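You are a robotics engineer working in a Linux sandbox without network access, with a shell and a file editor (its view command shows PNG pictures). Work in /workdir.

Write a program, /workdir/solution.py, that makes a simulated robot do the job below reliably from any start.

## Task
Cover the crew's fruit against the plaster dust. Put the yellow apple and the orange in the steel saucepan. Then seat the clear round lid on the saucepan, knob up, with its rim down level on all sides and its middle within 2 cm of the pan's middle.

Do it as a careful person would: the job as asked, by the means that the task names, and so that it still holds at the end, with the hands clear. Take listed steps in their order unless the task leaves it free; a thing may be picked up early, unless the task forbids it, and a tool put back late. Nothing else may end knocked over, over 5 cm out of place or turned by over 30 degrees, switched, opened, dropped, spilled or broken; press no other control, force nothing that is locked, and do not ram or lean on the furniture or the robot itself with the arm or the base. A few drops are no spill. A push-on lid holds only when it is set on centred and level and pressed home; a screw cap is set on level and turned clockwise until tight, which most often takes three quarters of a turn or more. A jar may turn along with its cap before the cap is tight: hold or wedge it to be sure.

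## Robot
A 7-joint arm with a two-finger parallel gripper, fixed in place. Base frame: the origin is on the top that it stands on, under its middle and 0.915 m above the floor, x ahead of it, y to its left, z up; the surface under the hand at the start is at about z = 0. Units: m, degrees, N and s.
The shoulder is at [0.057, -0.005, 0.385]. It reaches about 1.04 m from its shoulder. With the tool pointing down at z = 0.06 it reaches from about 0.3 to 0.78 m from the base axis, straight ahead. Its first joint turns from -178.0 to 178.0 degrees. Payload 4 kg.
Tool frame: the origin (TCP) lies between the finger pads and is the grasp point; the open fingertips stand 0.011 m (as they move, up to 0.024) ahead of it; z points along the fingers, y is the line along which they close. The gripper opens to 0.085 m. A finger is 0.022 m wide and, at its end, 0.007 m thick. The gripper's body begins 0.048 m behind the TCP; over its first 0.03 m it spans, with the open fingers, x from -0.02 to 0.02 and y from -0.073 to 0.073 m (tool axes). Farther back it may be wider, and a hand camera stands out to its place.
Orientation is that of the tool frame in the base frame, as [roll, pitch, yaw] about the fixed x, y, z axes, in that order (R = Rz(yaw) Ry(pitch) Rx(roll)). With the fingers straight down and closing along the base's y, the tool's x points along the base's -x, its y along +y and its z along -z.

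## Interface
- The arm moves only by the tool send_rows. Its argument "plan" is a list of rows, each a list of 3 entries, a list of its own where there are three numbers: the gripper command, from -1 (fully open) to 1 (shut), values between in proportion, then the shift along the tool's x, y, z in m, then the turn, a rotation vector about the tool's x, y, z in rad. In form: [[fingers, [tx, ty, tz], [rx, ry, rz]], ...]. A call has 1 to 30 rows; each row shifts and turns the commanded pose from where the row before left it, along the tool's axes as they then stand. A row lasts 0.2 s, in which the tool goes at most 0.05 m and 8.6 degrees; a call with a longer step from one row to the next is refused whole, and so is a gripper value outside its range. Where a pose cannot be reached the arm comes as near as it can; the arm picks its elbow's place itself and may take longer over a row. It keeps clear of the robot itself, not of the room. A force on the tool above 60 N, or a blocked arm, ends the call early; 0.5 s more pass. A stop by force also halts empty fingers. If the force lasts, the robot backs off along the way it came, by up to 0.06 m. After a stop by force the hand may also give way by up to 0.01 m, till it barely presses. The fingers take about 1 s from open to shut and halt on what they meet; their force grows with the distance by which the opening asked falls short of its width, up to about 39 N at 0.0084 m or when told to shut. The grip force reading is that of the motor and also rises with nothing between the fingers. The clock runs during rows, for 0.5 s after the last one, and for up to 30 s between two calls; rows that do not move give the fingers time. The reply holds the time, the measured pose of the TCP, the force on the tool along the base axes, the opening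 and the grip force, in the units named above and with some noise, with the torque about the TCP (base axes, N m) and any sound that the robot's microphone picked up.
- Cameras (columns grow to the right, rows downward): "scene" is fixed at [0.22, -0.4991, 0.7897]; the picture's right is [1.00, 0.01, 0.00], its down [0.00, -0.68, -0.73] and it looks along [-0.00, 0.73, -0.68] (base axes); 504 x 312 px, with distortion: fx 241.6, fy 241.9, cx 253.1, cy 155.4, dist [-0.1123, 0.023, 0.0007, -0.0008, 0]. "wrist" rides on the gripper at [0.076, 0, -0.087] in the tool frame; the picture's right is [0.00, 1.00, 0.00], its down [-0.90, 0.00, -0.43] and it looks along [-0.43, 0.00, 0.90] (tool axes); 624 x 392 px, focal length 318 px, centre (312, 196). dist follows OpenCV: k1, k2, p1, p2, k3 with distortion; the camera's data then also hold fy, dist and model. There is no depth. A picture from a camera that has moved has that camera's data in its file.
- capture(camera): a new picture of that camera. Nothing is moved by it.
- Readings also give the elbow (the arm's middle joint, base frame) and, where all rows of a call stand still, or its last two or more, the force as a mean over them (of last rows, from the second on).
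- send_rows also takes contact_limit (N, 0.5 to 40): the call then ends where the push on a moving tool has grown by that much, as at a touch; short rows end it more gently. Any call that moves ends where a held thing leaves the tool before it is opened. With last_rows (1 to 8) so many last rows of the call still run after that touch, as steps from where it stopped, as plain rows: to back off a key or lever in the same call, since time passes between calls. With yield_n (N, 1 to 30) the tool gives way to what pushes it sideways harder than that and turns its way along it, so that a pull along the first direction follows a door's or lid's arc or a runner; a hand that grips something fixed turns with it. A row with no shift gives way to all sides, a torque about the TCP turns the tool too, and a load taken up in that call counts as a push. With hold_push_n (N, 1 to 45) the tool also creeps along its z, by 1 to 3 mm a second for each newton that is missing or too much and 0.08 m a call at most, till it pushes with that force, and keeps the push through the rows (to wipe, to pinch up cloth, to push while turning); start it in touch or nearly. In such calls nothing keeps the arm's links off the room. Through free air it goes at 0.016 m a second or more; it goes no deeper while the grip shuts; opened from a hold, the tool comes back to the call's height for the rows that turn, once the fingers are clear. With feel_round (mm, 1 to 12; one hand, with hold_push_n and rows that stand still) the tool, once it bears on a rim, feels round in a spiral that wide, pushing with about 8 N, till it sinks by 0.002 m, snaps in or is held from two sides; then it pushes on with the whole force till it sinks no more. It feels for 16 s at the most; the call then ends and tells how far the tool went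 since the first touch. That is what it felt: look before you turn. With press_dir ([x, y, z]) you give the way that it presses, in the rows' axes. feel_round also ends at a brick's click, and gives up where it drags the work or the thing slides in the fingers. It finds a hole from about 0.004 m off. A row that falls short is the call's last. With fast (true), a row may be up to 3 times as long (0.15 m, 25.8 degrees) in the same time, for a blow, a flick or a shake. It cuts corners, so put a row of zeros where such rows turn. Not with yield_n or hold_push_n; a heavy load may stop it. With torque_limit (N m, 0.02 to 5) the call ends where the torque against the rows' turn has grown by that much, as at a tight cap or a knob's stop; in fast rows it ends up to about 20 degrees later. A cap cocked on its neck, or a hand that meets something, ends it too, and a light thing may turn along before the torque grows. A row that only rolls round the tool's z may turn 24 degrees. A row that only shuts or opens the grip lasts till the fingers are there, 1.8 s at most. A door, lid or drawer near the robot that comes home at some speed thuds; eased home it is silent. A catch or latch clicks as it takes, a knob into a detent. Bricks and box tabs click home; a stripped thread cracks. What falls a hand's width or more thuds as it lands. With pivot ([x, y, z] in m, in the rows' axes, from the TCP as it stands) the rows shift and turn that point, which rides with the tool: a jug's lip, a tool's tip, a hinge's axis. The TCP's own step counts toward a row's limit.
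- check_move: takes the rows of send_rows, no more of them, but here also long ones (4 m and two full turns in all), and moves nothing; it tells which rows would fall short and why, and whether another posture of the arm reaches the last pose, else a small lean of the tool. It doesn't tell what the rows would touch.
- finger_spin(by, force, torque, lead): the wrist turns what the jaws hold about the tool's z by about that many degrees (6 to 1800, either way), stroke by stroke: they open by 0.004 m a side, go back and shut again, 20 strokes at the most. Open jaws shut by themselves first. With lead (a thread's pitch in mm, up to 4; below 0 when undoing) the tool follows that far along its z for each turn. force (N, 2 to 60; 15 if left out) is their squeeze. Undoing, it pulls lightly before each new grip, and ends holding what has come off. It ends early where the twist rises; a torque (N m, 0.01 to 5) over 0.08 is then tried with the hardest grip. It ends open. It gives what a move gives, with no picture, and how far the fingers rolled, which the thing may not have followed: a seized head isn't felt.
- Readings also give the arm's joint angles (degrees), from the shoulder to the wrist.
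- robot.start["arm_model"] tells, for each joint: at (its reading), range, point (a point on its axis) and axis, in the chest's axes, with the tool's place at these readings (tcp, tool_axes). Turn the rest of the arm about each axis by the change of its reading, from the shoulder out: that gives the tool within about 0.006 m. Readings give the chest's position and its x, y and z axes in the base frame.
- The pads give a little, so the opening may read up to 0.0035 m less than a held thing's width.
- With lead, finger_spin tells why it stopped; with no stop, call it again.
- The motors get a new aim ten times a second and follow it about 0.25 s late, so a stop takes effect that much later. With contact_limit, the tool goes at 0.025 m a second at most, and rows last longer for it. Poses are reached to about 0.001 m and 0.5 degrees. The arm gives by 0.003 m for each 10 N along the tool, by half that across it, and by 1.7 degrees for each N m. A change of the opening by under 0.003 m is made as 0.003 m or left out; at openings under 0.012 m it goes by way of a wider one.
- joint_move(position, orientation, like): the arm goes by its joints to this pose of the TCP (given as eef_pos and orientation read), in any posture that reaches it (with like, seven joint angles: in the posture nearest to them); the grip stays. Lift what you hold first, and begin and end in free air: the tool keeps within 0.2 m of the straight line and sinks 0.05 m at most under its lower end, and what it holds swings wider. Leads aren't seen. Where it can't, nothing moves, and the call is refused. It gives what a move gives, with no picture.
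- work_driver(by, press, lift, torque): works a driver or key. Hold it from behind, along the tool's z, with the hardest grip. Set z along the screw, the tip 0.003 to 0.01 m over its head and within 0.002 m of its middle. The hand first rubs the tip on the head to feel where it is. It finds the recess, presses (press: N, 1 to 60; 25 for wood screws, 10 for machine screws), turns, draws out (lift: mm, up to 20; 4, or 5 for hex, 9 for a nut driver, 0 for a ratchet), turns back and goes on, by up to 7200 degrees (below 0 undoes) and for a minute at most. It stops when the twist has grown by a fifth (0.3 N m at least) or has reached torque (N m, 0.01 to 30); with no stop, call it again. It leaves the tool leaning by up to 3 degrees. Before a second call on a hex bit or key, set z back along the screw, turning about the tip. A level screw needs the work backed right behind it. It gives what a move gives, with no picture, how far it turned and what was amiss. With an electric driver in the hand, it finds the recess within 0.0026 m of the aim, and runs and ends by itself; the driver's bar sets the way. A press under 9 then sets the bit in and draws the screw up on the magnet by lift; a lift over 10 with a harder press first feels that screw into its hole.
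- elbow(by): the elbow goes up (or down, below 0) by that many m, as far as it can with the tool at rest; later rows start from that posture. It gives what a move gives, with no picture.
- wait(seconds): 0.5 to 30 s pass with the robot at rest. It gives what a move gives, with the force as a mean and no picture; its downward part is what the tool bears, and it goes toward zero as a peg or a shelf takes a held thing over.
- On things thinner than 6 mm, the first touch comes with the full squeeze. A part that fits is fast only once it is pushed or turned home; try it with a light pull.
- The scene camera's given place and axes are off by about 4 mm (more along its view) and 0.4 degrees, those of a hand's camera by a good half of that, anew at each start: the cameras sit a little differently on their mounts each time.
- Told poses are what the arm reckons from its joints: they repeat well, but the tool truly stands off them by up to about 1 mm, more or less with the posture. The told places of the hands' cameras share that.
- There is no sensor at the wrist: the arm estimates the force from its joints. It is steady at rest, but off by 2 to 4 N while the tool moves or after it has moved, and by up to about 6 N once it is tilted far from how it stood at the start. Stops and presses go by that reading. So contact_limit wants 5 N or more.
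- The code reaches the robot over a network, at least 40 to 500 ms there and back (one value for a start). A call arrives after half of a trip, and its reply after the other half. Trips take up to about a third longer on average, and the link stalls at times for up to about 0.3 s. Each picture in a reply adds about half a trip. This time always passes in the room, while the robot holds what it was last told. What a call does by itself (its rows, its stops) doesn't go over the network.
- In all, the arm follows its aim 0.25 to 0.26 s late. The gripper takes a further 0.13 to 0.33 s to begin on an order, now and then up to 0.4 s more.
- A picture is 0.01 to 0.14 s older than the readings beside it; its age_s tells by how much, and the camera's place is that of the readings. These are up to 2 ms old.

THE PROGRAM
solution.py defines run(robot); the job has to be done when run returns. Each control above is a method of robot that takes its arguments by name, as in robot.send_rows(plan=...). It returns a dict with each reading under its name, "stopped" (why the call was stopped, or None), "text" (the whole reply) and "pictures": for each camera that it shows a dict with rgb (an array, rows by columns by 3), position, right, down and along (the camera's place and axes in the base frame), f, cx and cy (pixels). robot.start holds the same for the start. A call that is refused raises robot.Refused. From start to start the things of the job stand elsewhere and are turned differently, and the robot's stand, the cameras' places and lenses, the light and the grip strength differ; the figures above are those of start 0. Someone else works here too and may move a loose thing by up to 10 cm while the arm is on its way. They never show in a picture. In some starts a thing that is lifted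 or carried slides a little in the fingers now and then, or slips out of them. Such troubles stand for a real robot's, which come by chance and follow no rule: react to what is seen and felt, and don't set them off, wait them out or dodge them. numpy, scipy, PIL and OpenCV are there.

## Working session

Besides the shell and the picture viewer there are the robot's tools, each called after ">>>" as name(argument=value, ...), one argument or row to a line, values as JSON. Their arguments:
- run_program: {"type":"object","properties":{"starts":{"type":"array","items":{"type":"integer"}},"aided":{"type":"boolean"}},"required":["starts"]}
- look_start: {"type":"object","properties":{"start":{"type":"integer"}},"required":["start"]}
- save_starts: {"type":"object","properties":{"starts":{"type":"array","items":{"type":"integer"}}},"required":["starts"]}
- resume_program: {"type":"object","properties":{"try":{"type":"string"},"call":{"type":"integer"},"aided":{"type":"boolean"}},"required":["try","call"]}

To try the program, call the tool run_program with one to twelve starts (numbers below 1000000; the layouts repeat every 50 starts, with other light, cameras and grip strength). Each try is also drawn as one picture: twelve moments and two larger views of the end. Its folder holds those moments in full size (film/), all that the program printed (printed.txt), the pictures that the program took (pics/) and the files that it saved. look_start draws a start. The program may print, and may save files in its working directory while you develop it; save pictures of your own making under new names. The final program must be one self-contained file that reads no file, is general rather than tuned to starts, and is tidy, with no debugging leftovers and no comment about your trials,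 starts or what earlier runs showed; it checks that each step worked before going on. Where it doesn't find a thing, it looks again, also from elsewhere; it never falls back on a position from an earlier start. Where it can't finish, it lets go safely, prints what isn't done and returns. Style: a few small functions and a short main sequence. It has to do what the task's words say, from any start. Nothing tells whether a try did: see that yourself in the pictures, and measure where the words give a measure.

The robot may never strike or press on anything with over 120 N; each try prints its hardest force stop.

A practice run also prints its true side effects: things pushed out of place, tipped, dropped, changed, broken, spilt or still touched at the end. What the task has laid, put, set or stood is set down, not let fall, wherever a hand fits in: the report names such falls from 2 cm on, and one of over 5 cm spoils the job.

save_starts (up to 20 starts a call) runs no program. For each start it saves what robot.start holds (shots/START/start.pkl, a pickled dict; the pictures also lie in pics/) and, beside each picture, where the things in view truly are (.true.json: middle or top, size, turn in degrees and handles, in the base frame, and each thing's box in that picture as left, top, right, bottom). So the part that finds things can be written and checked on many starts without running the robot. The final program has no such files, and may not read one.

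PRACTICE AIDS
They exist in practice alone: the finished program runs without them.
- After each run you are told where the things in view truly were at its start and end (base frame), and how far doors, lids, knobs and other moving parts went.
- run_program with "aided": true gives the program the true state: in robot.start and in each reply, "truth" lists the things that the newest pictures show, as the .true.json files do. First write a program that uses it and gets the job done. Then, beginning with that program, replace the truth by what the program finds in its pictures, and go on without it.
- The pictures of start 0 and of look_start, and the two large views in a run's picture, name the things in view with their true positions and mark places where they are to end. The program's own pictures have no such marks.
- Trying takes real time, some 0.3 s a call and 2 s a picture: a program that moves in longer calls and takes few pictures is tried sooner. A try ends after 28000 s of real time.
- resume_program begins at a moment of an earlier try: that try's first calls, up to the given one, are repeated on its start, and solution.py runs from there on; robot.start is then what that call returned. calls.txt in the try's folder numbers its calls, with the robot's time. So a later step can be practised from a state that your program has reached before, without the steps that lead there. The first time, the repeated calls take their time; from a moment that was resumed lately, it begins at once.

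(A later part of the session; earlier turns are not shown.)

>>> run_program(
  starts=[40,41,42,43,44,45,46,47,48,49],
  aided=false,
)

```text
start 40: the program ran to its end; ended at 246 s after 148 calls; force stops 0; side effects: none; picture: runs/028_start40/film.png
truly, at the start (base frame, m): apple middle [0.983, -0.053, 0.033], turned -27.0 degrees; saucepan top [0.4, 0.0, 0.005], turned 0.0 degrees; orange middle [0.975, 0.108, 0.036], turned -27.0 degrees; saucepan lid middle [0.64, 0.02, 0.029], turned 180.0 degrees; cordless driver direction switch middle [0.388, -0.23, 0.222], slid to 0.0 (shut 0.0, open 0.012); cordless driver chuck middle [0.496, -0.23, 0.19], turned to -0.0 degrees (shut 0.0, open 360.0); cordless driver middle [0.409, -0.23, 0.131], turned -90.0 degrees; cordless drill middle [0.23, -0.209, 0.131], turned 180.0 degrees; loose hinge screw middle [0.505, -0.375, 0.036], slid to 0.0002 (shut 0.0, open 0.014); ochre tint pump middle [0.11, -0.568, 0.238], slid to -0.0 (shut 0.0, open 0.025); battery pack middle [0.414, -0.23, 0.023], turned -90.0 degrees; nine-volt battery middle [0.515, -0.26, 0.023], turned -90.0 degrees; spare cabinet door middle [0.38, -0.465, 0.013], turned 180.0 degrees; nine-volt battery middle [0.515, -0.205, 0.023], turned -90.0 degrees; battery pack middle [0.23, -0.214, 0.023], turned 180.0 degrees; nine-volt battery middle [0.515, -0.15, 0.023], turned -90.0 degrees
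truly, at the end (base frame, m): apple middle [0.398, -0.031, 0.038], turned -115.0 degrees; orange middle [0.399, 0.043, 0.041], turned 59.0 degrees; saucepan lid middle [0.401, -0.001, 0.116], turned -175.0 degrees; saucepan middle [0.483, 0.0, 0.049], turned 0.0 degrees; cordless driver direction switch middle [0.388, -0.23, 0.222], slid to 0.0 (shut 0.0, open 0.012); cordless drill direction switch middle [0.23, -0.188, 0.222], slid to 0.0 (shut 0.0, open 0.012); cordless driver chuck middle [0.496, -0.23, 0.19], turned to -0.0 degrees (shut 0.0, open 360.0); cordless driver middle [0.409, -0.23, 0.131], turned -90.0 degrees; cordless driver trigger middle [0.43, -0.23, 0.142], slid to -0.0 (shut 0.0, open 0.007); cordless drill middle [0.23, -0.209, 0.131], turned 180.0 degrees; nine-volt battery middle [0.515, -0.15, 0.023], turned -90.0 degrees; battery pack middle [0.414, -0.23, 0.023], turned -90.0 degrees; nine-volt battery middle [0.515, -0.205, 0.023], turned -90.0 degrees; battery tester button middle [0.6, -0.16, 0.027], slid to -0.0 (shut 0.0, open 0.003); battery pack middle [0.23, -0.214, 0.023], turned 180.0 degrees; nine-volt battery middle [0.515, -0.26, 0.023], turned -90.0 degrees
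truly, parts that move: cordless driver direction switch slides from 0 (shut) to 12 (open) mm: 0 at the start, 0 to 0 on the way, 0 at the end; cordless driver chuck turns from 0 (shut) to 360 (open) degrees: -0 at the start, -0 to -0 on the way, -0 at the end; loose hinge screw slides from 0 (shut) to 14 (open) mm: 0.2 at the start, 0.2 to 0.2 on the way, 0.2 at the end; ochre tint pump slides from 0 (shut) to 25 (open) mm: -0 at the start, -0 to -0 on the way, -0 at the end; cordless driver trigger slides from 0 (shut) to 7 (open) mm: -0 at the start, -0 to -0 on the way, -0 at the end; battery tester button slides from 0 (shut) to 3 (open) mm: -0 at the start, -0 to -0 on the way, -0 at the end; monoxide alarm test button slides from 0 (shut) to 3 (open) mm: -0 at the start, -0 to -0 on the way, -0 at the end; smoke alarm test button slides from 0 (shut) to 3 (open) mm: -0 at the start, -0 to -0 on the way, -0 at the end
Done: the apple and the orange are in the saucepan, and the lid is seated on it.

start 41: the program ran to its end; ended at 187 s after 119 calls; force stops 0; side effects: none; picture: runs/028_start41/film.png
truly, at the start (base frame, m): apple middle [0.898, 0.086, 0.033], turned -121.0 degrees; saucepan top [0.4, 0.0, 0.005], turned 0.0 degrees; orange middle [0.938, -0.063, 0.036], turned -63.0 degrees; saucepan lid middle [0.64, 0.02, 0.029], turned -180.0 degrees; cordless driver direction switch middle [0.388, -0.23, 0.222], slid to 0.0 (shut 0.0, open 0.012); cordless driver chuck middle [0.497, -0.23, 0.19], turned to -0.0 degrees (shut 0.0, open 360.0); cordless driver middle [0.409, -0.23, 0.131], turned -90.0 degrees; cordless driver trigger middle [0.43, -0.23, 0.142], slid to -0.0 (shut 0.0, open 0.007); cordless drill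 direction switch middle [0.23, -0.188, 0.222], slid to 0.0 (shut 0.0, open 0.012); saucepan middle [0.483, 0.0, 0.049], turned 0.0 degrees; cordless drill middle [0.23, -0.209, 0.131], turned -180.0 degrees; nine-volt battery middle [0.515, -0.15, 0.023], turned -90.0 degrees; cordless drill chuck middle [0.23, -0.298, 0.19], turned to -0.0 degrees (shut 0.0, open 360.0); battery tester button middle [0.6, -0.16, 0.027], slid to -0.0 (shut 0.0, open 0.003); nine-volt battery middle [0.515, -0.205, 0.023], turned -90.0 degrees; battery pack middle [0.414, -0.23, 0.023], turned -90.0 degrees
truly, at the end (base frame, m): apple middle [0.4, 0.04, 0.038], turned -37.0 degrees; orange middle [0.398, -0.036, 0.041], turned -149.0 degrees; saucepan lid middle [0.399, -0.001, 0.115], turned -175.0 degrees; saucepan middle [0.483, 0.0, 0.049], turned 0.0 degrees; cordless driver direction switch middle [0.388, -0.23, 0.222], slid to 0.0 (shut 0.0, open 0.012); cordless drill direction switch middle [0.23, -0.188, 0.222], slid to 0.0 (shut 0.0, open 0.012); cordless driver middle [0.409, -0.23, 0.131], turned -90.0 degrees; cordless driver chuck middle [0.497, -0.23, 0.19], turned to -0.0 degrees (shut 0.0, open 360.0); cordless driver trigger middle [0.43, -0.23, 0.142], slid to -0.0 (shut 0.0, open 0.007); cordless drill middle [0.23, -0.209, 0.131], turned -180.0 degrees; nine-volt battery middle [0.515, -0.15, 0.023], turned -90.0 degrees; battery pack middle [0.414, -0.23, 0.023], turned -90.0 degrees; nine-volt battery middle [0.515, -0.205, 0.023], turned -90.0 degrees; cordless drill chuck middle [0.23, -0.298, 0.19], turned to -0.0 degrees (shut 0.0, open 360.0); battery tester button middle [0.6, -0.16, 0.027], slid to -0.0 (shut 0.0, open 0.003); battery pack middle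 [0.23, -0.214, 0.023], turned -180.0 degrees
truly, parts that move: cordless driver direction switch slides from 0 (shut) to 12 (open) mm: 0 at the start, 0 to 0 on the way, 0 at the end; cordless driver chuck turns from 0 (shut) to 360 (open) degrees: -0 at the start, -0 to -0 on the way, -0 at the end; cordless driver trigger slides from 0 (shut) to 7 (open) mm: -0 at the start, -0 to -0 on the way, -0 at the end; cordless drill direction switch slides from 0 (shut) to 12 (open) mm: 0 at the start, 0 to 0 on the way, 0 at the end; cordless drill chuck turns from 0 (shut) to 360 (open) degrees: -0 at the start, -0 to -0 on the way, -0 at the end; battery tester button slides from 0 (shut) to 3 (open) mm: -0 at the start, -0 to -0 on the way, -0 at the end; monoxide alarm test button slides from 0 (shut) to 3 (open) mm: -0 at the start, -0 to -0 on the way, -0 at the end; smoke alarm test button slides from 0 (shut) to 3 (open) mm: -0 at the start, -0 to -0 on the way, -0 at the end
Done: the apple and the orange are in the saucepan, and the lid is seated on it.

start 42: the program ran to its end; ended at 227 s after 143 calls; force stops 0; side effects: none; picture: runs/028_start42/film.png
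truly, at the start (base frame, m): apple middle [0.868, 0.058, 0.033], turned 87.0 degrees; saucepan top [0.4, 0.0, 0.005], turned 0.0 degrees; orange middle [0.996, -0.064, 0.036], turned 76.0 degrees; saucepan lid middle [0.64, 0.02, 0.029], turned 180.0 degrees; saucepan middle [0.483, 0.0, 0.049], turned 0.0 degrees
truly, at the end (base frame, m): apple middle [0.4, 0.039, 0.038], turned 172.0 degrees; orange middle [0.398, -0.044, 0.042], turned -10.0 degrees; saucepan lid middle [0.401, 0.0, 0.115], turned 169.0 degrees; cordless driver direction switch middle [0.388, -0.23, 0.222], slid to 0.0 (shut 0.0, open 0.012); cordless drill direction switch middle [0.23, -0.188, 0.222], slid to 0.0 (shut 0.0, open 0.012); cordless driver middle [0.409, -0.23, 0.131], turned -90.0 degrees; cordless driver chuck middle [0.496, -0.23, 0.19], turned to -0.0 degrees (shut 0.0, open 360.0); cordless driver trigger middle [0.43, -0.23, 0.142], slid to -0.0 (shut 0.0, open 0.007); cordless drill middle [0.23, -0.209, 0.131], turned 180.0 degrees; saucepan middle [0.483, 0.0, 0.049], turned 0.0 degrees; nine-volt battery middle [0.515, -0.15, 0.023], turned -90.0 degrees; battery pack middle [0.414, -0.23, 0.023], turned -90.0 degrees; nine-volt battery middle [0.515, -0.205, 0.023], turned -90.0 degrees; battery tester button middle [0.6, -0.16, 0.027], slid to -0.0 (shut 0.0, open 0.003); nine-volt battery middle [0.515, -0.26, 0.023], turned -90.0 degrees; battery tester middle [0.6, -0.2, 0.014], turned 180.0 degrees
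truly, parts that move: cordless driver chuck turns from 0 (shut) to 360 (open) degrees: -0 at the start, -0 to -0 on the way, -0 at the end; cordless driver direction switch slides from 0 (shut) to 12 (open) mm: 0 at the start, 0 to 0 on the way, 0 at the end; cordless driver trigger slides from 0 (shut) to 7 (open) mm: -0 at the start, -0 to -0 on the way, -0 at the end; cordless drill direction switch slides from 0 (shut) to 12 (open) mm: 0 at the start, 0 to 0 on the way, 0 at the end; battery tester button slides from 0 (shut) to 3 (open) mm: -0 at the start, -0 to -0 on the way, -0 at the end; monoxide alarm test button slides from 0 (shut) to 3 (open) mm: -0 at the start, -0 to -0 on the way, -0 at the end; smoke alarm test button slides from 0 (shut) to 3 (open) mm: -0 at the start, -0 to -0 on the way, -0 at the end; work light head turns from 0 (shut) to 60 (open) degrees: 0 at the start, 0 to 0 on the way, 0 at the end
Setback: the lid is not where it was.
Done: the apple and the orange are in the saucepan, and the lid is seated on it.

start 43: the program ran to its end; ended at 223 s after 119 calls; force stops 0; side effects: none; picture: runs/028_start43/film.png
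truly, at the start (base frame, m): apple middle [0.98, -0.037, 0.033], turned -167.0 degrees; saucepan top [0.4, 0.0, 0.005], turned 0.0 degrees; orange middle [0.837, -0.009, 0.036], turned 42.0 degrees; saucepan lid middle [0.64, 0.02, 0.029], turned -180.0 degrees; cordless driver direction switch middle [0.388, -0.23, 0.222], slid to 0.0 (shut 0.0, open 0.012); cordless driver chuck middle [0.497, -0.23, 0.19], turned to -0.0 degrees (shut 0.0, open 360.0); cordless driver middle [0.409, -0.23, 0.131], turned -90.0 degrees; cordless driver trigger middle [0.43, -0.23, 0.142], slid to -0.0 (shut 0.0, open 0.007); cordless drill direction switch middle [0.23, -0.188, 0.222], slid to 0.0 (shut 0.0, open 0.012); saucepan middle [0.483, 0.0, 0.049], turned 0.0 degrees; cordless drill middle [0.23, -0.209, 0.131], turned -180.0 degrees; nine-volt battery middle [0.515, -0.15, 0.023], turned -90.0 degrees; cordless drill chuck middle [0.23, -0.298, 0.19], turned to -0.0 degrees (shut 0.0, open 360.0); nine-volt battery middle [0.515, -0.205, 0.023], turned -90.0 degrees; battery tester button middle [0.6, -0.16, 0.027], slid to -0.0 (shut 0.0, open 0.003); battery pack middle [0.414, -0.23, 0.023], turned -90.0 degrees
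truly, at the end (base frame, m): apple middle [0.4, -0.037, 0.038], turned 106.0 degrees; orange middle [0.398, 0.04, 0.041], turned 135.0 degrees; saucepan lid middle [0.4, 0.0, 0.115], turned -179.0 degrees; saucepan middle [0.483, 0.0, 0.049], turned 0.0 degrees; cordless driver direction switch middle [0.388, -0.23, 0.222], slid to 0.0 (shut 0.0, open 0.012); cordless drill direction switch middle [0.23, -0.188, 0.222], slid to 0.0 (shut 0.0, open 0.012); cordless driver middle [0.409, -0.23, 0.131], turned -90.0 degrees; cordless driver chuck middle [0.497, -0.23, 0.19], turned to -0.0 degrees (shut 0.0, open 360.0); cordless driver trigger middle [0.43, -0.23, 0.142], slid to -0.0 (shut 0.0, open 0.007); cordless drill middle [0.23, -0.209, 0.131], turned -180.0 degrees; nine-volt battery middle [0.515, -0.15, 0.023], turned -90.0 degrees; battery pack middle [0.414, -0.23, 0.023], turned -90.0 degrees; nine-volt battery middle [0.515, -0.205, 0.023], turned -90.0 degrees; cordless drill chuck middle [0.23, -0.298, 0.19], turned to -0.0 degrees (shut 0.0, open 360.0); battery tester button middle [0.6, -0.16, 0.027], slid to -0.0 (shut 0.0, open 0.003); battery pack middle [0.23, -0.214, 0.023], turned -180.0 degrees
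truly, parts that move: cordless driver direction switch slides from 0 (shut) to 12 (open) mm: 0 at the start, 0 to 0 on the way, 0 at the end; cordless driver chuck turns from 0 (shut) to 360 (open) degrees: -0 at the start, -0 to -0 on the way, -0 at the end; cordless driver trigger slides from 0 (shut) to 7 (open) mm: -0 at the start, -0 to -0 on the way, -0 at the end; cordless drill direction switch slides from 0 (shut) to 12 (open) mm: 0 at the start, 0 to 0 on the way, 0 at the end; cordless drill chuck turns from 0 (shut) to 360 (open) degrees: -0 at the start, -0 to -0 on the way, -0 at the end; battery tester button slides from 0 (shut) to 3 (open) mm: -0 at the start, -0 to -0 on the way, -0 at the end; monoxide alarm test button slides from 0 (shut) to 3 (open) mm: -0 at the start, -0 to -0 on the way, -0 at the end; smoke alarm test button slides from 0 (shut) to 3 (open) mm: -0 at the start, -0 to -0 on the way, -0 at the end
Done: the apple and the orange are in the saucepan, and the lid is seated on it.

start 44: the program ran to its end; ended at 179 s after 119 calls; force stops 0; side effects: none; picture: runs/028_start44/film.png
truly, at the start (base frame, m): apple middle [0.796, 0.057, 0.033], turned 7.0 degrees; saucepan top [0.4, 0.0, 0.005], turned 0.0 degrees; orange middle [0.846, -0.075, 0.036], turned 45.0 degrees; saucepan lid middle [0.64, 0.02, 0.029], turned 180.0 degrees; cordless driver direction switch middle [0.388, -0.23, 0.222], slid to 0.0 (shut 0.0, open 0.012); cordless driver chuck middle [0.496, -0.23, 0.19], turned to -0.0 degrees (shut 0.0, open 360.0); cordless driver middle [0.409, -0.23, 0.131], turned -90.0 degrees; cordless driver trigger middle [0.43, -0.23, 0.142], slid to -0.0 (shut 0.0, open 0.007); cordless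 drill middle [0.23, -0.209, 0.131], turned 180.0 degrees; saucepan middle [0.483, 0.0, 0.049], turned 0.0 degrees; nine-volt battery middle [0.515, -0.15, 0.023], turned -90.0 degrees; nine-volt battery middle [0.515, -0.205, 0.023], turned -90.0 degrees; battery pack middle [0.414, -0.23, 0.023], turned -90.0 degrees; battery tester button middle [0.6, -0.16, 0.027], slid to -0.0 (shut 0.0, open 0.003); nine-volt battery middle [0.515, -0.26, 0.023], turned -90.0 degrees; battery tester middle [0.6, -0.2, 0.014], turned 180.0 degrees
truly, at the end (base frame, m): apple middle [0.4, 0.04, 0.038], turned 93.0 degrees; orange middle [0.396, -0.04, 0.041], turned -43.0 degrees; saucepan lid middle [0.4, -0.001, 0.115], turned -175.0 degrees; saucepan middle [0.483, 0.0, 0.049], turned 0.0 degrees; cordless driver direction switch middle [0.388, -0.23, 0.222], slid to 0.0 (shut 0.0, open 0.012); cordless drill direction switch middle [0.23, -0.188, 0.222], slid to 0.0 (shut 0.0, open 0.012); cordless driver middle [0.409, -0.23, 0.131], turned -90.0 degrees; cordless driver chuck middle [0.496, -0.23, 0.19], turned to -0.0 degrees (shut 0.0, open 360.0); cordless driver trigger middle [0.43, -0.23, 0.142], slid to -0.0 (shut 0.0, open 0.007); cordless drill middle [0.23, -0.209, 0.131], turned 180.0 degrees; nine-volt battery middle [0.515, -0.15, 0.023], turned -90.0 degrees; battery pack middle [0.414, -0.23, 0.023], turned -90.0 degrees; nine-volt battery middle [0.515, -0.205, 0.023], turned -90.0 degrees; battery tester button middle [0.6, -0.16, 0.027], slid to -0.0 (shut 0.0, open 0.003); battery pack middle [0.23, -0.214, 0.023], turned 180.0 degrees; nine-volt battery middle [0.515, -0.26, 0.023], turned -90.0 degrees
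truly, parts that move: cordless driver direction switch slides from 0 (shut) to 12 (open) mm: 0 at the start, 0 to 0 on the way, 0 at the end; cordless driver chuck turns from 0 (shut) to 360 (open) degrees: -0 at the start, -0 to -0 on the way, -0 at the end; cordless driver trigger slides from 0 (shut) to 7 (open) mm: -0 at the start, -0 to -0 on the way, -0 at the end; battery tester button slides from 0 (shut) to 3 (open) mm: -0 at the start, -0 to -0 on the way, -0 at the end; monoxide alarm test button slides from 0 (shut) to 3 (open) mm: -0 at the start, -0 to -0 on the way, -0 at the end; smoke alarm test button slides from 0 (shut) to 3 (open) mm: -0 at the start, -0 to -0 on the way, -0 at the end; work light head turns from 0 (shut) to 60 (open) degrees: 0 at the start, 0 to 0 on the way, 0 at the end; cordless drill direction switch slides from 0 (shut) to 12 (open) mm: 0 at the start, 0 to 0 on the way, 0 at the end
Done: the apple and the orange are in the saucepan, and the lid is seated on it.

start 45: the program ran to its end; ended at 187 s after 119 calls; force stops 0; side effects: none; picture: runs/028_start45/film.png
truly, at the start (base frame, m): apple middle [0.972, 0.005, 0.033], turned 154.0 degrees; saucepan top [0.4, 0.0, 0.005], turned 0.0 degrees; orange middle [0.791, -0.014, 0.036], turned 172.0 degrees; saucepan lid middle [0.64, 0.02, 0.029], turned 180.0 degrees
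truly, at the end (base frame, m): apple middle [0.4, -0.031, 0.038], turned 59.0 degrees; orange middle [0.399, 0.042, 0.041], turned -97.0 degrees; saucepan lid middle [0.4, 0.0, 0.115], turned -173.0 degrees; saucepan middle [0.483, 0.0, 0.049], turned 0.0 degrees; cordless driver direction switch middle [0.388, -0.23, 0.222], slid to 0.0 (shut 0.0, open 0.012); cordless drill direction switch middle [0.23, -0.188, 0.222], slid to 0.0 (shut 0.0, open 0.012); cordless driver middle [0.409, -0.23, 0.131], turned -90.0 degrees; cordless driver chuck middle [0.496, -0.23, 0.19], turned to -0.0 degrees (shut 0.0, open 360.0); cordless driver trigger middle [0.43, -0.23, 0.142], slid to -0.0 (shut 0.0, open 0.007); cordless drill middle [0.23, -0.209, 0.131], turned 180.0 degrees; nine-volt battery middle [0.515, -0.15, 0.023], turned -90.0 degrees; battery pack middle [0.414, -0.23, 0.023], turned -90.0 degrees; nine-volt battery middle [0.515, -0.205, 0.023], turned -90.0 degrees; cordless drill chuck middle [0.23, -0.298, 0.19], turned to -0.0 degrees (shut 0.0, open 360.0); battery tester button middle [0.6, -0.16, 0.027], slid to -0.0 (shut 0.0, open 0.003); battery pack middle [0.23, -0.214, 0.023], turned 180.0 degrees
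truly, parts that move: cordless driver chuck turns from 0 (shut) to 360 (open) degrees: -0 at the start, -0 to -0 on the way, -0 at the end; cordless driver direction switch slides from 0 (shut) to 12 (open) mm: 0 at the start, 0 to 0 on the way, 0 at the end; cordless drill direction switch slides from 0 (shut) to 12 (open) mm: 0 at the start, 0 to 0 on the way, 0 at the end; battery tester button slides from 0 (shut) to 3 (open) mm: -0 at the start, -0 to -0 on the way, -0 at the end; cordless driver trigger slides from 0 (shut) to 7 (open) mm: -0 at the start, -0 to -0 on the way, -0 at the end; cordless drill chuck turns from 0 (shut) to 360 (open) degrees: -0 at the start, -0 to -0 on the way, -0 at the end; monoxide alarm test button slides from 0 (shut) to 3 (open) mm: -0 at the start, -0 to -0 on the way, -0 at the end; smoke alarm test button slides from 0 (shut) to 3 (open) mm: -0 at the start, -0 to -0 on the way, -0 at the end
Done: the apple and the orange are in the saucepan, and the lid is seated on it.

start 46: the program ran to its end; ended at 216 s after 119 calls; force stops 0; side effects: none; picture: runs/028_start46/film.png
truly, at the start (base frame, m): apple middle [0.997, 0.075, 0.033], turned -39.0 degrees; saucepan top [0.4, 0.0, 0.005], turned 0.0 degrees; orange middle [0.848, -0.058, 0.036], turned -20.0 degrees; saucepan lid middle [0.64, 0.02, 0.029], turned 180.0 degrees; cordless driver direction switch middle [0.388, -0.23, 0.222], slid to 0.0 (shut 0.0, open 0.012); cordless driver chuck middle [0.496, -0.23, 0.19], turned to -0.0 degrees (shut 0.0, open 360.0); cordless driver middle [0.409, -0.23, 0.131], turned -90.0 degrees; cordless driver trigger middle [0.43, -0.23, 0.142], slid to -0.0 (shut 0.0, open 0.007);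 cordless drill middle [0.23, -0.209, 0.131], turned 180.0 degrees; loose hinge screw middle [0.505, -0.375, 0.036], slid to 0.0002 (shut 0.0, open 0.014); nine-volt battery middle [0.515, -0.26, 0.023], turned -90.0 degrees; battery pack middle [0.414, -0.23, 0.023], turned -90.0 degrees; nine-volt battery middle [0.515, -0.205, 0.023], turned -90.0 degrees; nine-volt battery middle [0.515, -0.15, 0.023], turned -90.0 degrees; spare cabinet door middle [0.38, -0.465, 0.013], turned 180.0 degrees; battery tester button middle [0.6, -0.16, 0.027], slid to -0.0 (shut 0.0, open 0.003)
truly, at the end (base frame, m): apple middle [0.401, -0.033, 0.038], turned -136.0 degrees; orange middle [0.4, 0.042, 0.041], turned 74.0 degrees; saucepan lid middle [0.4, -0.001, 0.116], turned -175.0 degrees; saucepan middle [0.483, 0.0, 0.049], turned 0.0 degrees; cordless driver direction switch middle [0.388, -0.23, 0.222], slid to 0.0 (shut 0.0, open 0.012); cordless drill direction switch middle [0.23, -0.188, 0.222], slid to 0.0 (shut 0.0, open 0.012); cordless driver middle [0.409, -0.23, 0.131], turned -90.0 degrees; cordless driver chuck middle [0.496, -0.23, 0.19], turned to -0.0 degrees (shut 0.0, open 360.0); cordless driver trigger middle [0.43, -0.23, 0.142], slid to -0.0 (shut 0.0, open 0.007); cordless drill middle [0.23, -0.209, 0.131], turned 180.0 degrees; nine-volt battery middle [0.515, -0.15, 0.023], turned -90.0 degrees; battery pack middle [0.414, -0.23, 0.023], turned -90.0 degrees; nine-volt battery middle [0.515, -0.205, 0.023], turned -90.0 degrees; battery tester button middle [0.6, -0.16, 0.027], slid to -0.0 (shut 0.0, open 0.003); battery pack middle [0.23, -0.214, 0.023], turned 180.0 degrees; nine-volt battery middle [0.515, -0.26, 0.023], turned -90.0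 degrees
truly, parts that move: cordless driver direction switch slides from 0 (shut) to 12 (open) mm: 0 at the start, 0 to 0 on the way, 0 at the end; cordless driver chuck turns from 0 (shut) to 360 (open) degrees: -0 at the start, -0 to -0 on the way, -0 at the end; cordless driver trigger slides from 0 (shut) to 7 (open) mm: -0 at the start, -0 to -0 on the way, -0 at the end; loose hinge screw slides from 0 (shut) to 14 (open) mm: 0.2 at the start, 0.2 to 0.2 on the way, 0.2 at the end; battery tester button slides from 0 (shut) to 3 (open) mm: -0 at the start, -0 to -0 on the way, -0 at the end; monoxide alarm test button slides from 0 (shut) to 3 (open) mm: -0 at the start, -0 to -0 on the way, -0 at the end; smoke alarm test button slides from 0 (shut) to 3 (open) mm: -0 at the start, -0 to -0 on the way, -0 at the end; work light head turns from 0 (shut) to 60 (open) degrees: 0 at the start, 0 to 0 on the way, 0 at the end
Done: the apple and the orange are in the saucepan, and the lid is seated on it.

start 47: the program ran to its end; ended at 197 s after 119 calls; force stops 0; side effects: none; picture: runs/028_start47/film.png
truly, at the start (base frame, m): apple middle [0.795, 0.041, 0.033], turned -3.0 degrees; saucepan top [0.4, 0.0, 0.005], turned 0.0 degrees; orange middle [0.931, 0.021, 0.036], turned -47.0 degrees; saucepan lid middle [0.64, 0.02, 0.029], turned 180.0 degrees; cordless driver chuck middle [0.496, -0.23, 0.19], turned to -0.0 degrees (shut 0.0, open 360.0); cordless driver direction switch middle [0.388, -0.23, 0.222], slid to 0.0 (shut 0.0, open 0.012); cordless driver trigger middle [0.43, -0.23, 0.142], slid to -0.0 (shut 0.0, open 0.007); cordless driver middle [0.409, -0.23, 0.131], turned -90.0 degrees; cordless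 drill direction switch middle [0.23, -0.188, 0.222], slid to 0.0 (shut 0.0, open 0.012); saucepan middle [0.483, 0.0, 0.049], turned 0.0 degrees; nine-volt battery middle [0.515, -0.15, 0.023], turned -90.0 degrees; battery tester button middle [0.6, -0.16, 0.027], slid to -0.0 (shut 0.0, open 0.003); nine-volt battery middle [0.515, -0.205, 0.023], turned -90.0 degrees; battery tester middle [0.6, -0.2, 0.014], turned 180.0 degrees; nine-volt battery middle [0.515, -0.26, 0.023], turned -90.0 degrees; cordless drill middle [0.23, -0.209, 0.131], turned 180.0 degrees
truly, at the end (base frame, m): apple middle [0.4, 0.039, 0.038], turned 83.0 degrees; orange middle [0.398, -0.037, 0.041], turned -142.0 degrees; saucepan lid middle [0.399, -0.001, 0.115], turned -170.0 degrees; saucepan middle [0.483, 0.0, 0.049], turned 0.0 degrees; cordless driver direction switch middle [0.388, -0.23, 0.222], slid to 0.0 (shut 0.0, open 0.012); cordless drill direction switch middle [0.23, -0.188, 0.222], slid to 0.0 (shut 0.0, open 0.012); cordless driver middle [0.409, -0.23, 0.131], turned -90.0 degrees; cordless driver chuck middle [0.496, -0.23, 0.19], turned to -0.0 degrees (shut 0.0, open 360.0); cordless driver trigger middle [0.43, -0.23, 0.142], slid to -0.0 (shut 0.0, open 0.007); cordless drill middle [0.23, -0.209, 0.131], turned 180.0 degrees; nine-volt battery middle [0.515, -0.15, 0.023], turned -90.0 degrees; battery pack middle [0.414, -0.23, 0.023], turned -90.0 degrees; nine-volt battery middle [0.515, -0.205, 0.023], turned -90.0 degrees; battery tester button middle [0.6, -0.16, 0.027], slid to -0.0 (shut 0.0, open 0.003); battery pack middle [0.23, -0.214, 0.023], turned 180.0 degrees; nine-volt battery middle [0.515, -0.26, 0.023], turned -90.0 degrees
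truly, parts that move: cordless driver chuck turns from 0 (shut) to 360 (open) degrees: -0 at the start, -0 to -0 on the way, -0 at the end; cordless driver direction switch slides from 0 (shut) to 12 (open) mm: 0 at the start, 0 to 0 on the way, 0 at the end; cordless driver trigger slides from 0 (shut) to 7 (open) mm: -0 at the start, -0 to -0 on the way, -0 at the end; cordless drill direction switch slides from 0 (shut) to 12 (open) mm: 0 at the start, 0 to 0 on the way, 0 at the end; battery tester button slides from 0 (shut) to 3 (open) mm: -0 at the start, -0 to -0 on the way, -0 at the end; monoxide alarm test button slides from 0 (shut) to 3 (open) mm: -0 at the start, -0 to -0 on the way, -0 at the end; smoke alarm test button slides from 0 (shut) to 3 (open) mm: -0 at the start, -0 to -0 on the way, -0 at the end; cordless drill trigger slides from 0 (shut) to 7 (open) mm: -0 at the start, -0 to -0 on the way, -0 at the end
Done: the apple and the orange are in the saucepan, and the lid is seated on it.

start 48: the program ran to its end; ended at 233 s after 119 calls; force stops 0; side effects: none; picture: runs/028_start48/film.png
truly, at the start (base frame, m): apple middle [0.842, 0.071, 0.033], turned -75.0 degrees; saucepan top [0.4, 0.0, 0.005], turned 0.0 degrees; orange middle [0.953, 0.048, 0.036], turned -27.0 degrees; saucepan lid middle [0.64, 0.02, 0.029], turned 180.0 degrees; saucepan middle [0.483, 0.0, 0.049], turned 0.0 degrees
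truly, at the end (base frame, m): apple middle [0.4, 0.041, 0.038], turned 11.0 degrees; orange middle [0.398, -0.038, 0.041], turned -121.0 degrees; saucepan lid middle [0.4, -0.001, 0.115], turned -178.0 degrees; saucepan middle [0.483, 0.0, 0.049], turned 0.0 degrees; cordless driver direction switch middle [0.388, -0.23, 0.222], slid to 0.0 (shut 0.0, open 0.012); cordless drill direction switch middle [0.23, -0.188, 0.222], slid to 0.0 (shut 0.0, open 0.012); cordless driver chuck middle [0.496, -0.23, 0.19], turned to -0.0 degrees (shut 0.0, open 360.0); cordless driver middle [0.409, -0.23, 0.131], turned -90.0 degrees; cordless driver trigger middle [0.43, -0.23, 0.142], slid to -0.0 (shut 0.0, open 0.007); cordless drill middle [0.23, -0.209, 0.131], turned 180.0 degrees; nine-volt battery middle [0.515, -0.15, 0.023], turned -90.0 degrees; battery pack middle [0.414, -0.23, 0.023], turned -90.0 degrees; nine-volt battery middle [0.515, -0.205, 0.023], turned -90.0 degrees; battery tester button middle [0.6, -0.16, 0.027], slid to -0.0 (shut 0.0, open 0.003); battery pack middle [0.23, -0.214, 0.023], turned 180.0 degrees; nine-volt battery middle [0.515, -0.26, 0.023], turned -90.0 degrees
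truly, parts that move: cordless driver chuck turns from 0 (shut) to 360 (open) degrees: -0 at the start, -0 to -0 on the way, -0 at the end; cordless driver direction switch slides from 0 (shut) to 12 (open) mm: 0 at the start, 0 to 0 on the way, 0 at the end; cordless drill direction switch slides from 0 (shut) to 12 (open) mm: 0 at the start, 0 to 0 on the way, 0 at the end; battery tester button slides from 0 (shut) to 3 (open) mm: -0 at the start, -0 to -0 on the way, -0 at the end; cordless driver trigger slides from 0 (shut) to 7 (open) mm: -0 at the start, -0 to -0 on the way, -0 at the end; monoxide alarm test button slides from 0 (shut) to 3 (open) mm: -0 at the start, -0 to -0 on the way, -0 at the end; smoke alarm test button slides from 0 (shut) to 3 (open) mm: -0 at the start, -0 to -0 on the way, -0 at the end
Done: the apple and the orange are in the saucepan, and the lid is seated on it.

start 49: the program ran to its end; ended at 191 s after 119 calls; force stops 0; side effects: none; picture: runs/028_start49/film.png
truly, at the start (base frame, m): apple middle [0.952, 0.065, 0.033], turned -71.0 degrees; saucepan top [0.4, 0.0, 0.005], turned 0.0 degrees; orange middle [0.878, -0.046, 0.036], turned -6.0 degrees; saucepan lid middle [0.64, 0.02, 0.029], turned 180.0 degrees; cordless driver direction switch middle [0.388, -0.23, 0.222], slid to 0.0 (shut 0.0, open 0.012); cordless driver chuck middle [0.496, -0.23, 0.19], turned to -0.0 degrees (shut 0.0, open 360.0); cordless driver middle [0.409, -0.23, 0.131], turned -90.0 degrees; cordless drill chuck middle [0.23, -0.298, 0.19], turned to -0.0 degrees (shut 0.0, open 360.0); cordless drill middle [0.23, -0.209, 0.131], turned 180.0 degrees; loose hinge screw middle [0.505, -0.375, 0.036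], slid to 0.0002 (shut 0.0, open 0.014); nine-volt battery middle [0.515, -0.26, 0.023], turned -90.0 degrees; battery pack middle [0.414, -0.23, 0.023], turned -90.0 degrees; nine-volt battery middle [0.515, -0.205, 0.023], turned -90.0 degrees; nine-volt battery middle [0.515, -0.15, 0.023], turned -90.0 degrees; battery tester button middle [0.6, -0.16, 0.027], slid to -0.0 (shut 0.0, open 0.003); battery tester middle [0.6, -0.2, 0.014], turned 180.0 degrees
truly, at the end (base frame, m): apple middle [0.398, -0.037, 0.038], turned -167.0 degrees; orange middle [0.4, 0.039, 0.041], turned 87.0 degrees; saucepan lid middle [0.401, -0.002, 0.116], turned -175.0 degrees; saucepan middle [0.483, 0.0, 0.049], turned 0.0 degrees; cordless driver direction switch middle [0.388, -0.23, 0.222], slid to 0.0 (shut 0.0, open 0.012); cordless drill direction switch middle [0.23, -0.188, 0.222], slid to 0.0 (shut 0.0, open 0.012); cordless driver chuck middle [0.496, -0.23, 0.19], turned to -0.0 degrees (shut 0.0, open 360.0); cordless driver middle [0.409, -0.23, 0.131], turned -90.0 degrees; cordless driver trigger middle [0.43, -0.23, 0.142], slid to -0.0 (shut 0.0, open 0.007); cordless drill middle [0.23, -0.209, 0.131], turned 180.0 degrees; nine-volt battery middle [0.515, -0.15, 0.023], turned -90.0 degrees; battery pack middle [0.414, -0.23, 0.023], turned -90.0 degrees; nine-volt battery middle [0.515, -0.205, 0.023], turned -90.0 degrees; battery tester button middle [0.6, -0.16, 0.027], slid to -0.0 (shut 0.0, open 0.003); cordless drill chuck middle [0.23, -0.298, 0.19], turned to -0.0 degrees (shut 0.0, open 360.0); battery pack middle [0.23, -0.214, 0.023], turned 180.0 degrees
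truly, parts that move: cordless driver direction switch slides from 0 (shut) to 12 (open) mm: 0 at the start, 0 to 0 on the way, 0 at the end; cordless driver chuck turns from 0 (shut) to 360 (open) degrees: -0 at the start, -0 to -0 on the way, -0 at the end; cordless drill chuck turns from 0 (shut) to 360 (open) degrees: -0 at the start, -0 to -0 on the way, -0 at the end; loose hinge screw slides from 0 (shut) to 14 (open) mm: 0.2 at the start, 0.2 to 0.2 on the way, 0.2 at the end; battery tester button slides from 0 (shut) to 3 (open) mm: -0 at the start, -0 to -0 on the way, -0 at the end; cordless driver trigger slides from 0 (shut) to 7 (open) mm: -0 at the start, -0 to -0 on the way, -0 at the end; monoxide alarm test button slides from 0 (shut) to 3 (open) mm: -0 at the start, -0 to -0 on the way, -0 at the end; smoke alarm test button slides from 0 (shut) to 3 (open) mm: -0 at the start, -0 to -0 on the way, -0 at the end
Done: the apple and the orange are in the saucepan, and the lid is seated on it.
```

```bash
cd /workdir; cmp solution.py dev/main.py && echo same; ls runs/028_start40 runs/028_start40/film; ls runs/028_start40/pics | grep png | tr '\n' ' '; python3 - <<'E'
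import glob,cv2,numpy as np
ims=[]
for s in range(40,50):
    f=sorted(glob.glob(f'runs/028_start{s}/pics/*wrist.png'))[-1]
    im=cv2.resize(cv2.imread(f),(400,251)); cv2.putText(im,str(s),(6,24),0,.8,(0,0,255),2); ims.append(im)
ims+= [np.zeros_like(ims[0])]*2
cv2.imwrite('dev/ends.png',np.vstack([np.hstack(ims[i:i+4]) for i in (0,4,8)]))
fs=sorted(glob.glob('runs/028_start40/pics/*wrist.png'))
sel=fs[7:19]
ims=[]
for f in sel:
    im=cv2.resize(cv2.imread(f),(400,251)); cv2.putText(im,f.split('/')[-1][:3],(6,24),0,.8,(0,0,255),2); ims.append(im)
cv2.imwrite('dev/s40.png',np.vstack([np.hstack(ims[i:i+4]) for i in (0,4,8)]))
E
grep -il "thud\|crack" runs/02[78]_*/calls.txt runs/02[78]_*/printed.txt
```

```text
same
runs/028_start40:
calls.txt
film
film.png
pics
printed.txt
solution.py

runs/028_start40/film:
00_0s.png
01_24s.png
02_35s.png
03_52s.png
04_72s.png
05_92s.png
06_109s.png
07_137s.png
08_160s.png
09_194s.png
10_215s.png
11_246s.png
000_scene.png 000_wrist.png 004_wrist.png 008_wrist.png 012_wrist.png 016_wrist.png 019_wrist.png 023_wrist.png 027_wrist.png 035_wrist.png 049_wrist.png 052_wrist.png 056_wrist.png 059_wrist.png 063_wrist.png 070_wrist.png 083_wrist.png 087_wrist.png 090_wrist.png 094_wrist.png 097_wrist.png 101_wrist.png 108_wrist.png 122_wrist.png 126_wrist.png 129_wrist.png 136_wrist.png 139_wrist.png 143_wrist.png 148_wrist.png 151_wrist.png 155_wrist.png 158_wrist.png 162_wrist.png 165_wrist.png 168_wrist.png 176_wrist.png 
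```

View /workdir/runs/028_start42/film.png

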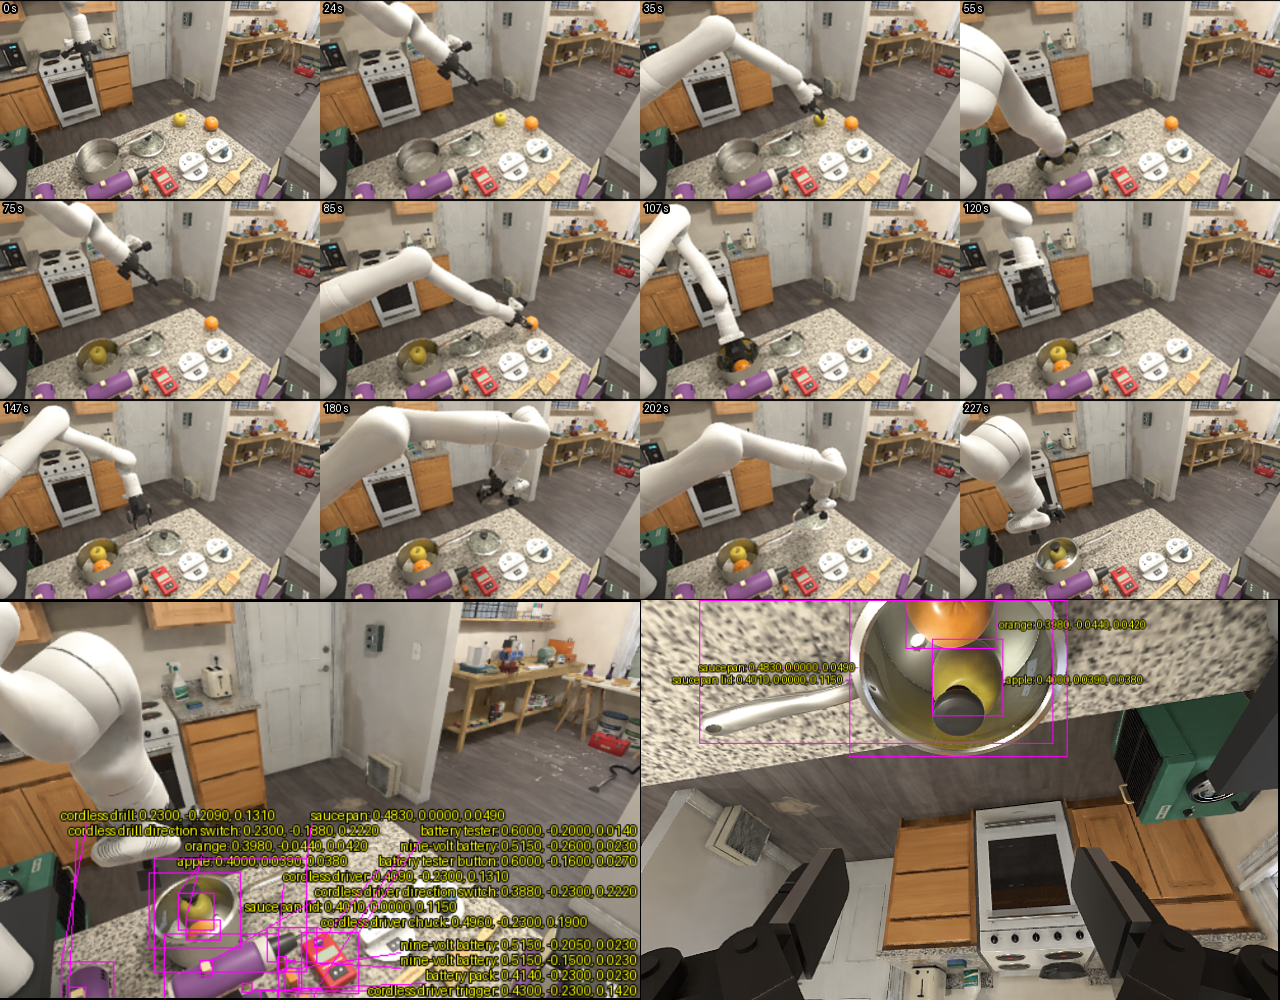

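View /workdir/dev/ends.png

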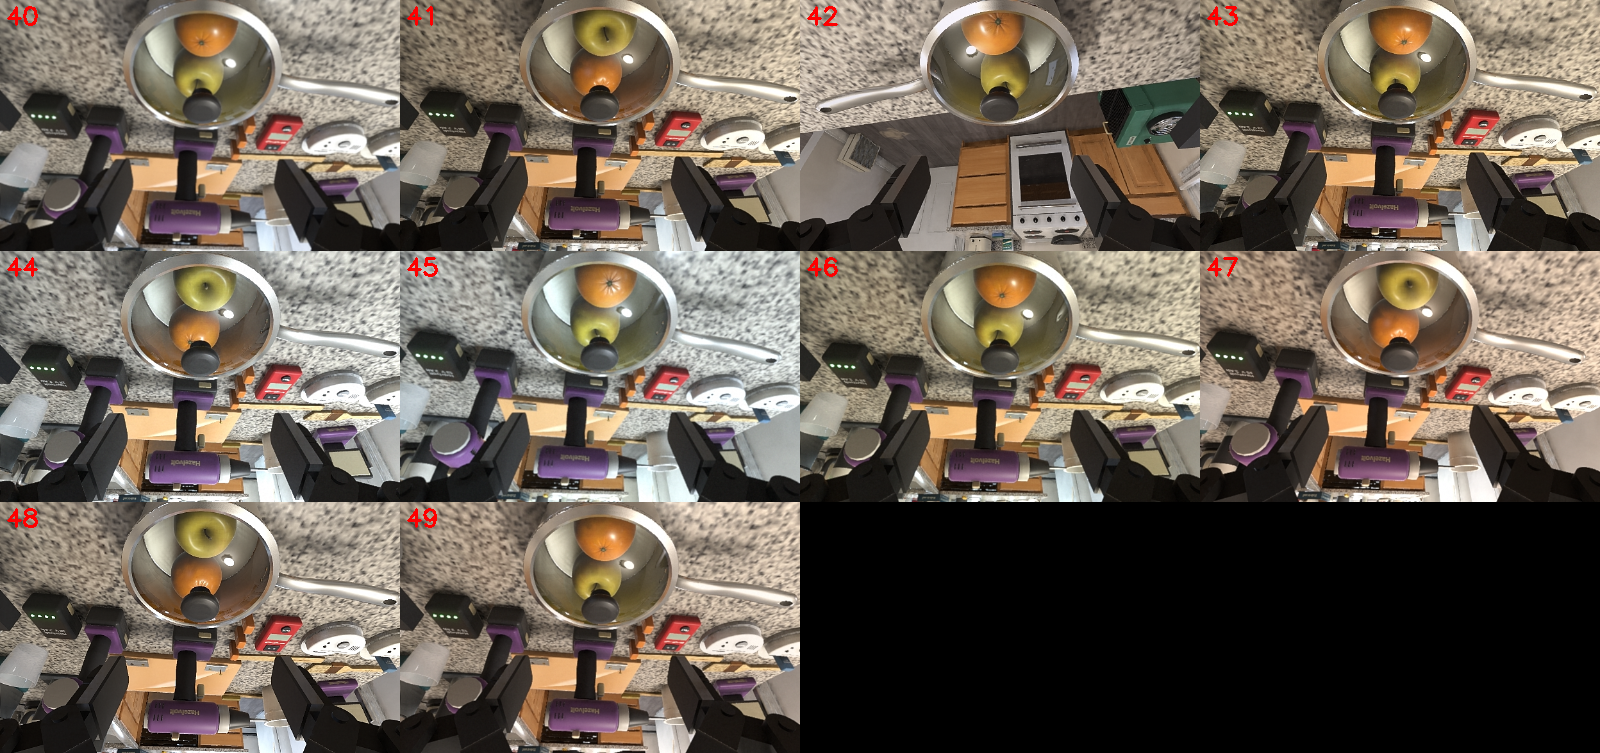

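View /workdir/dev/s40.png

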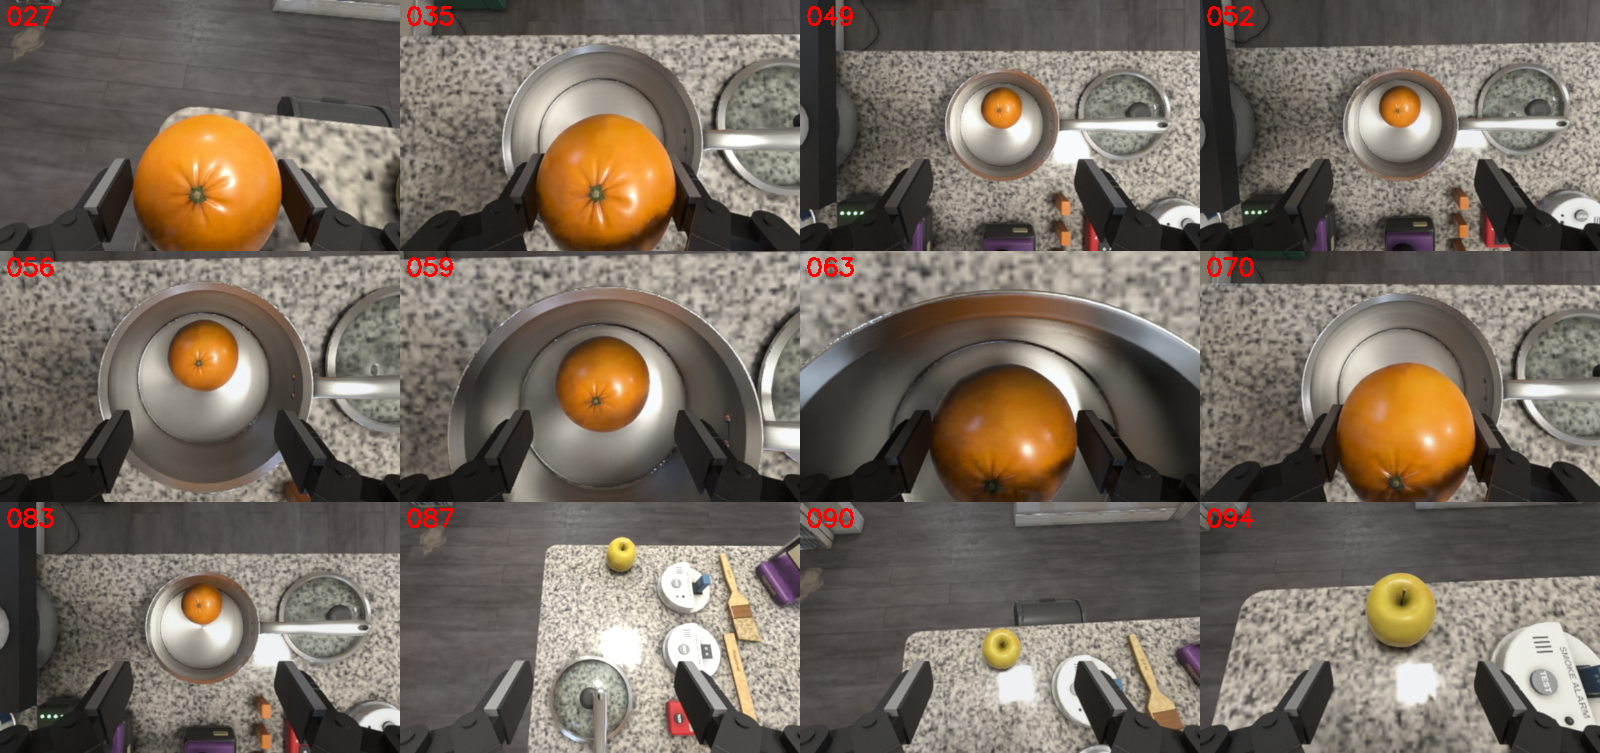

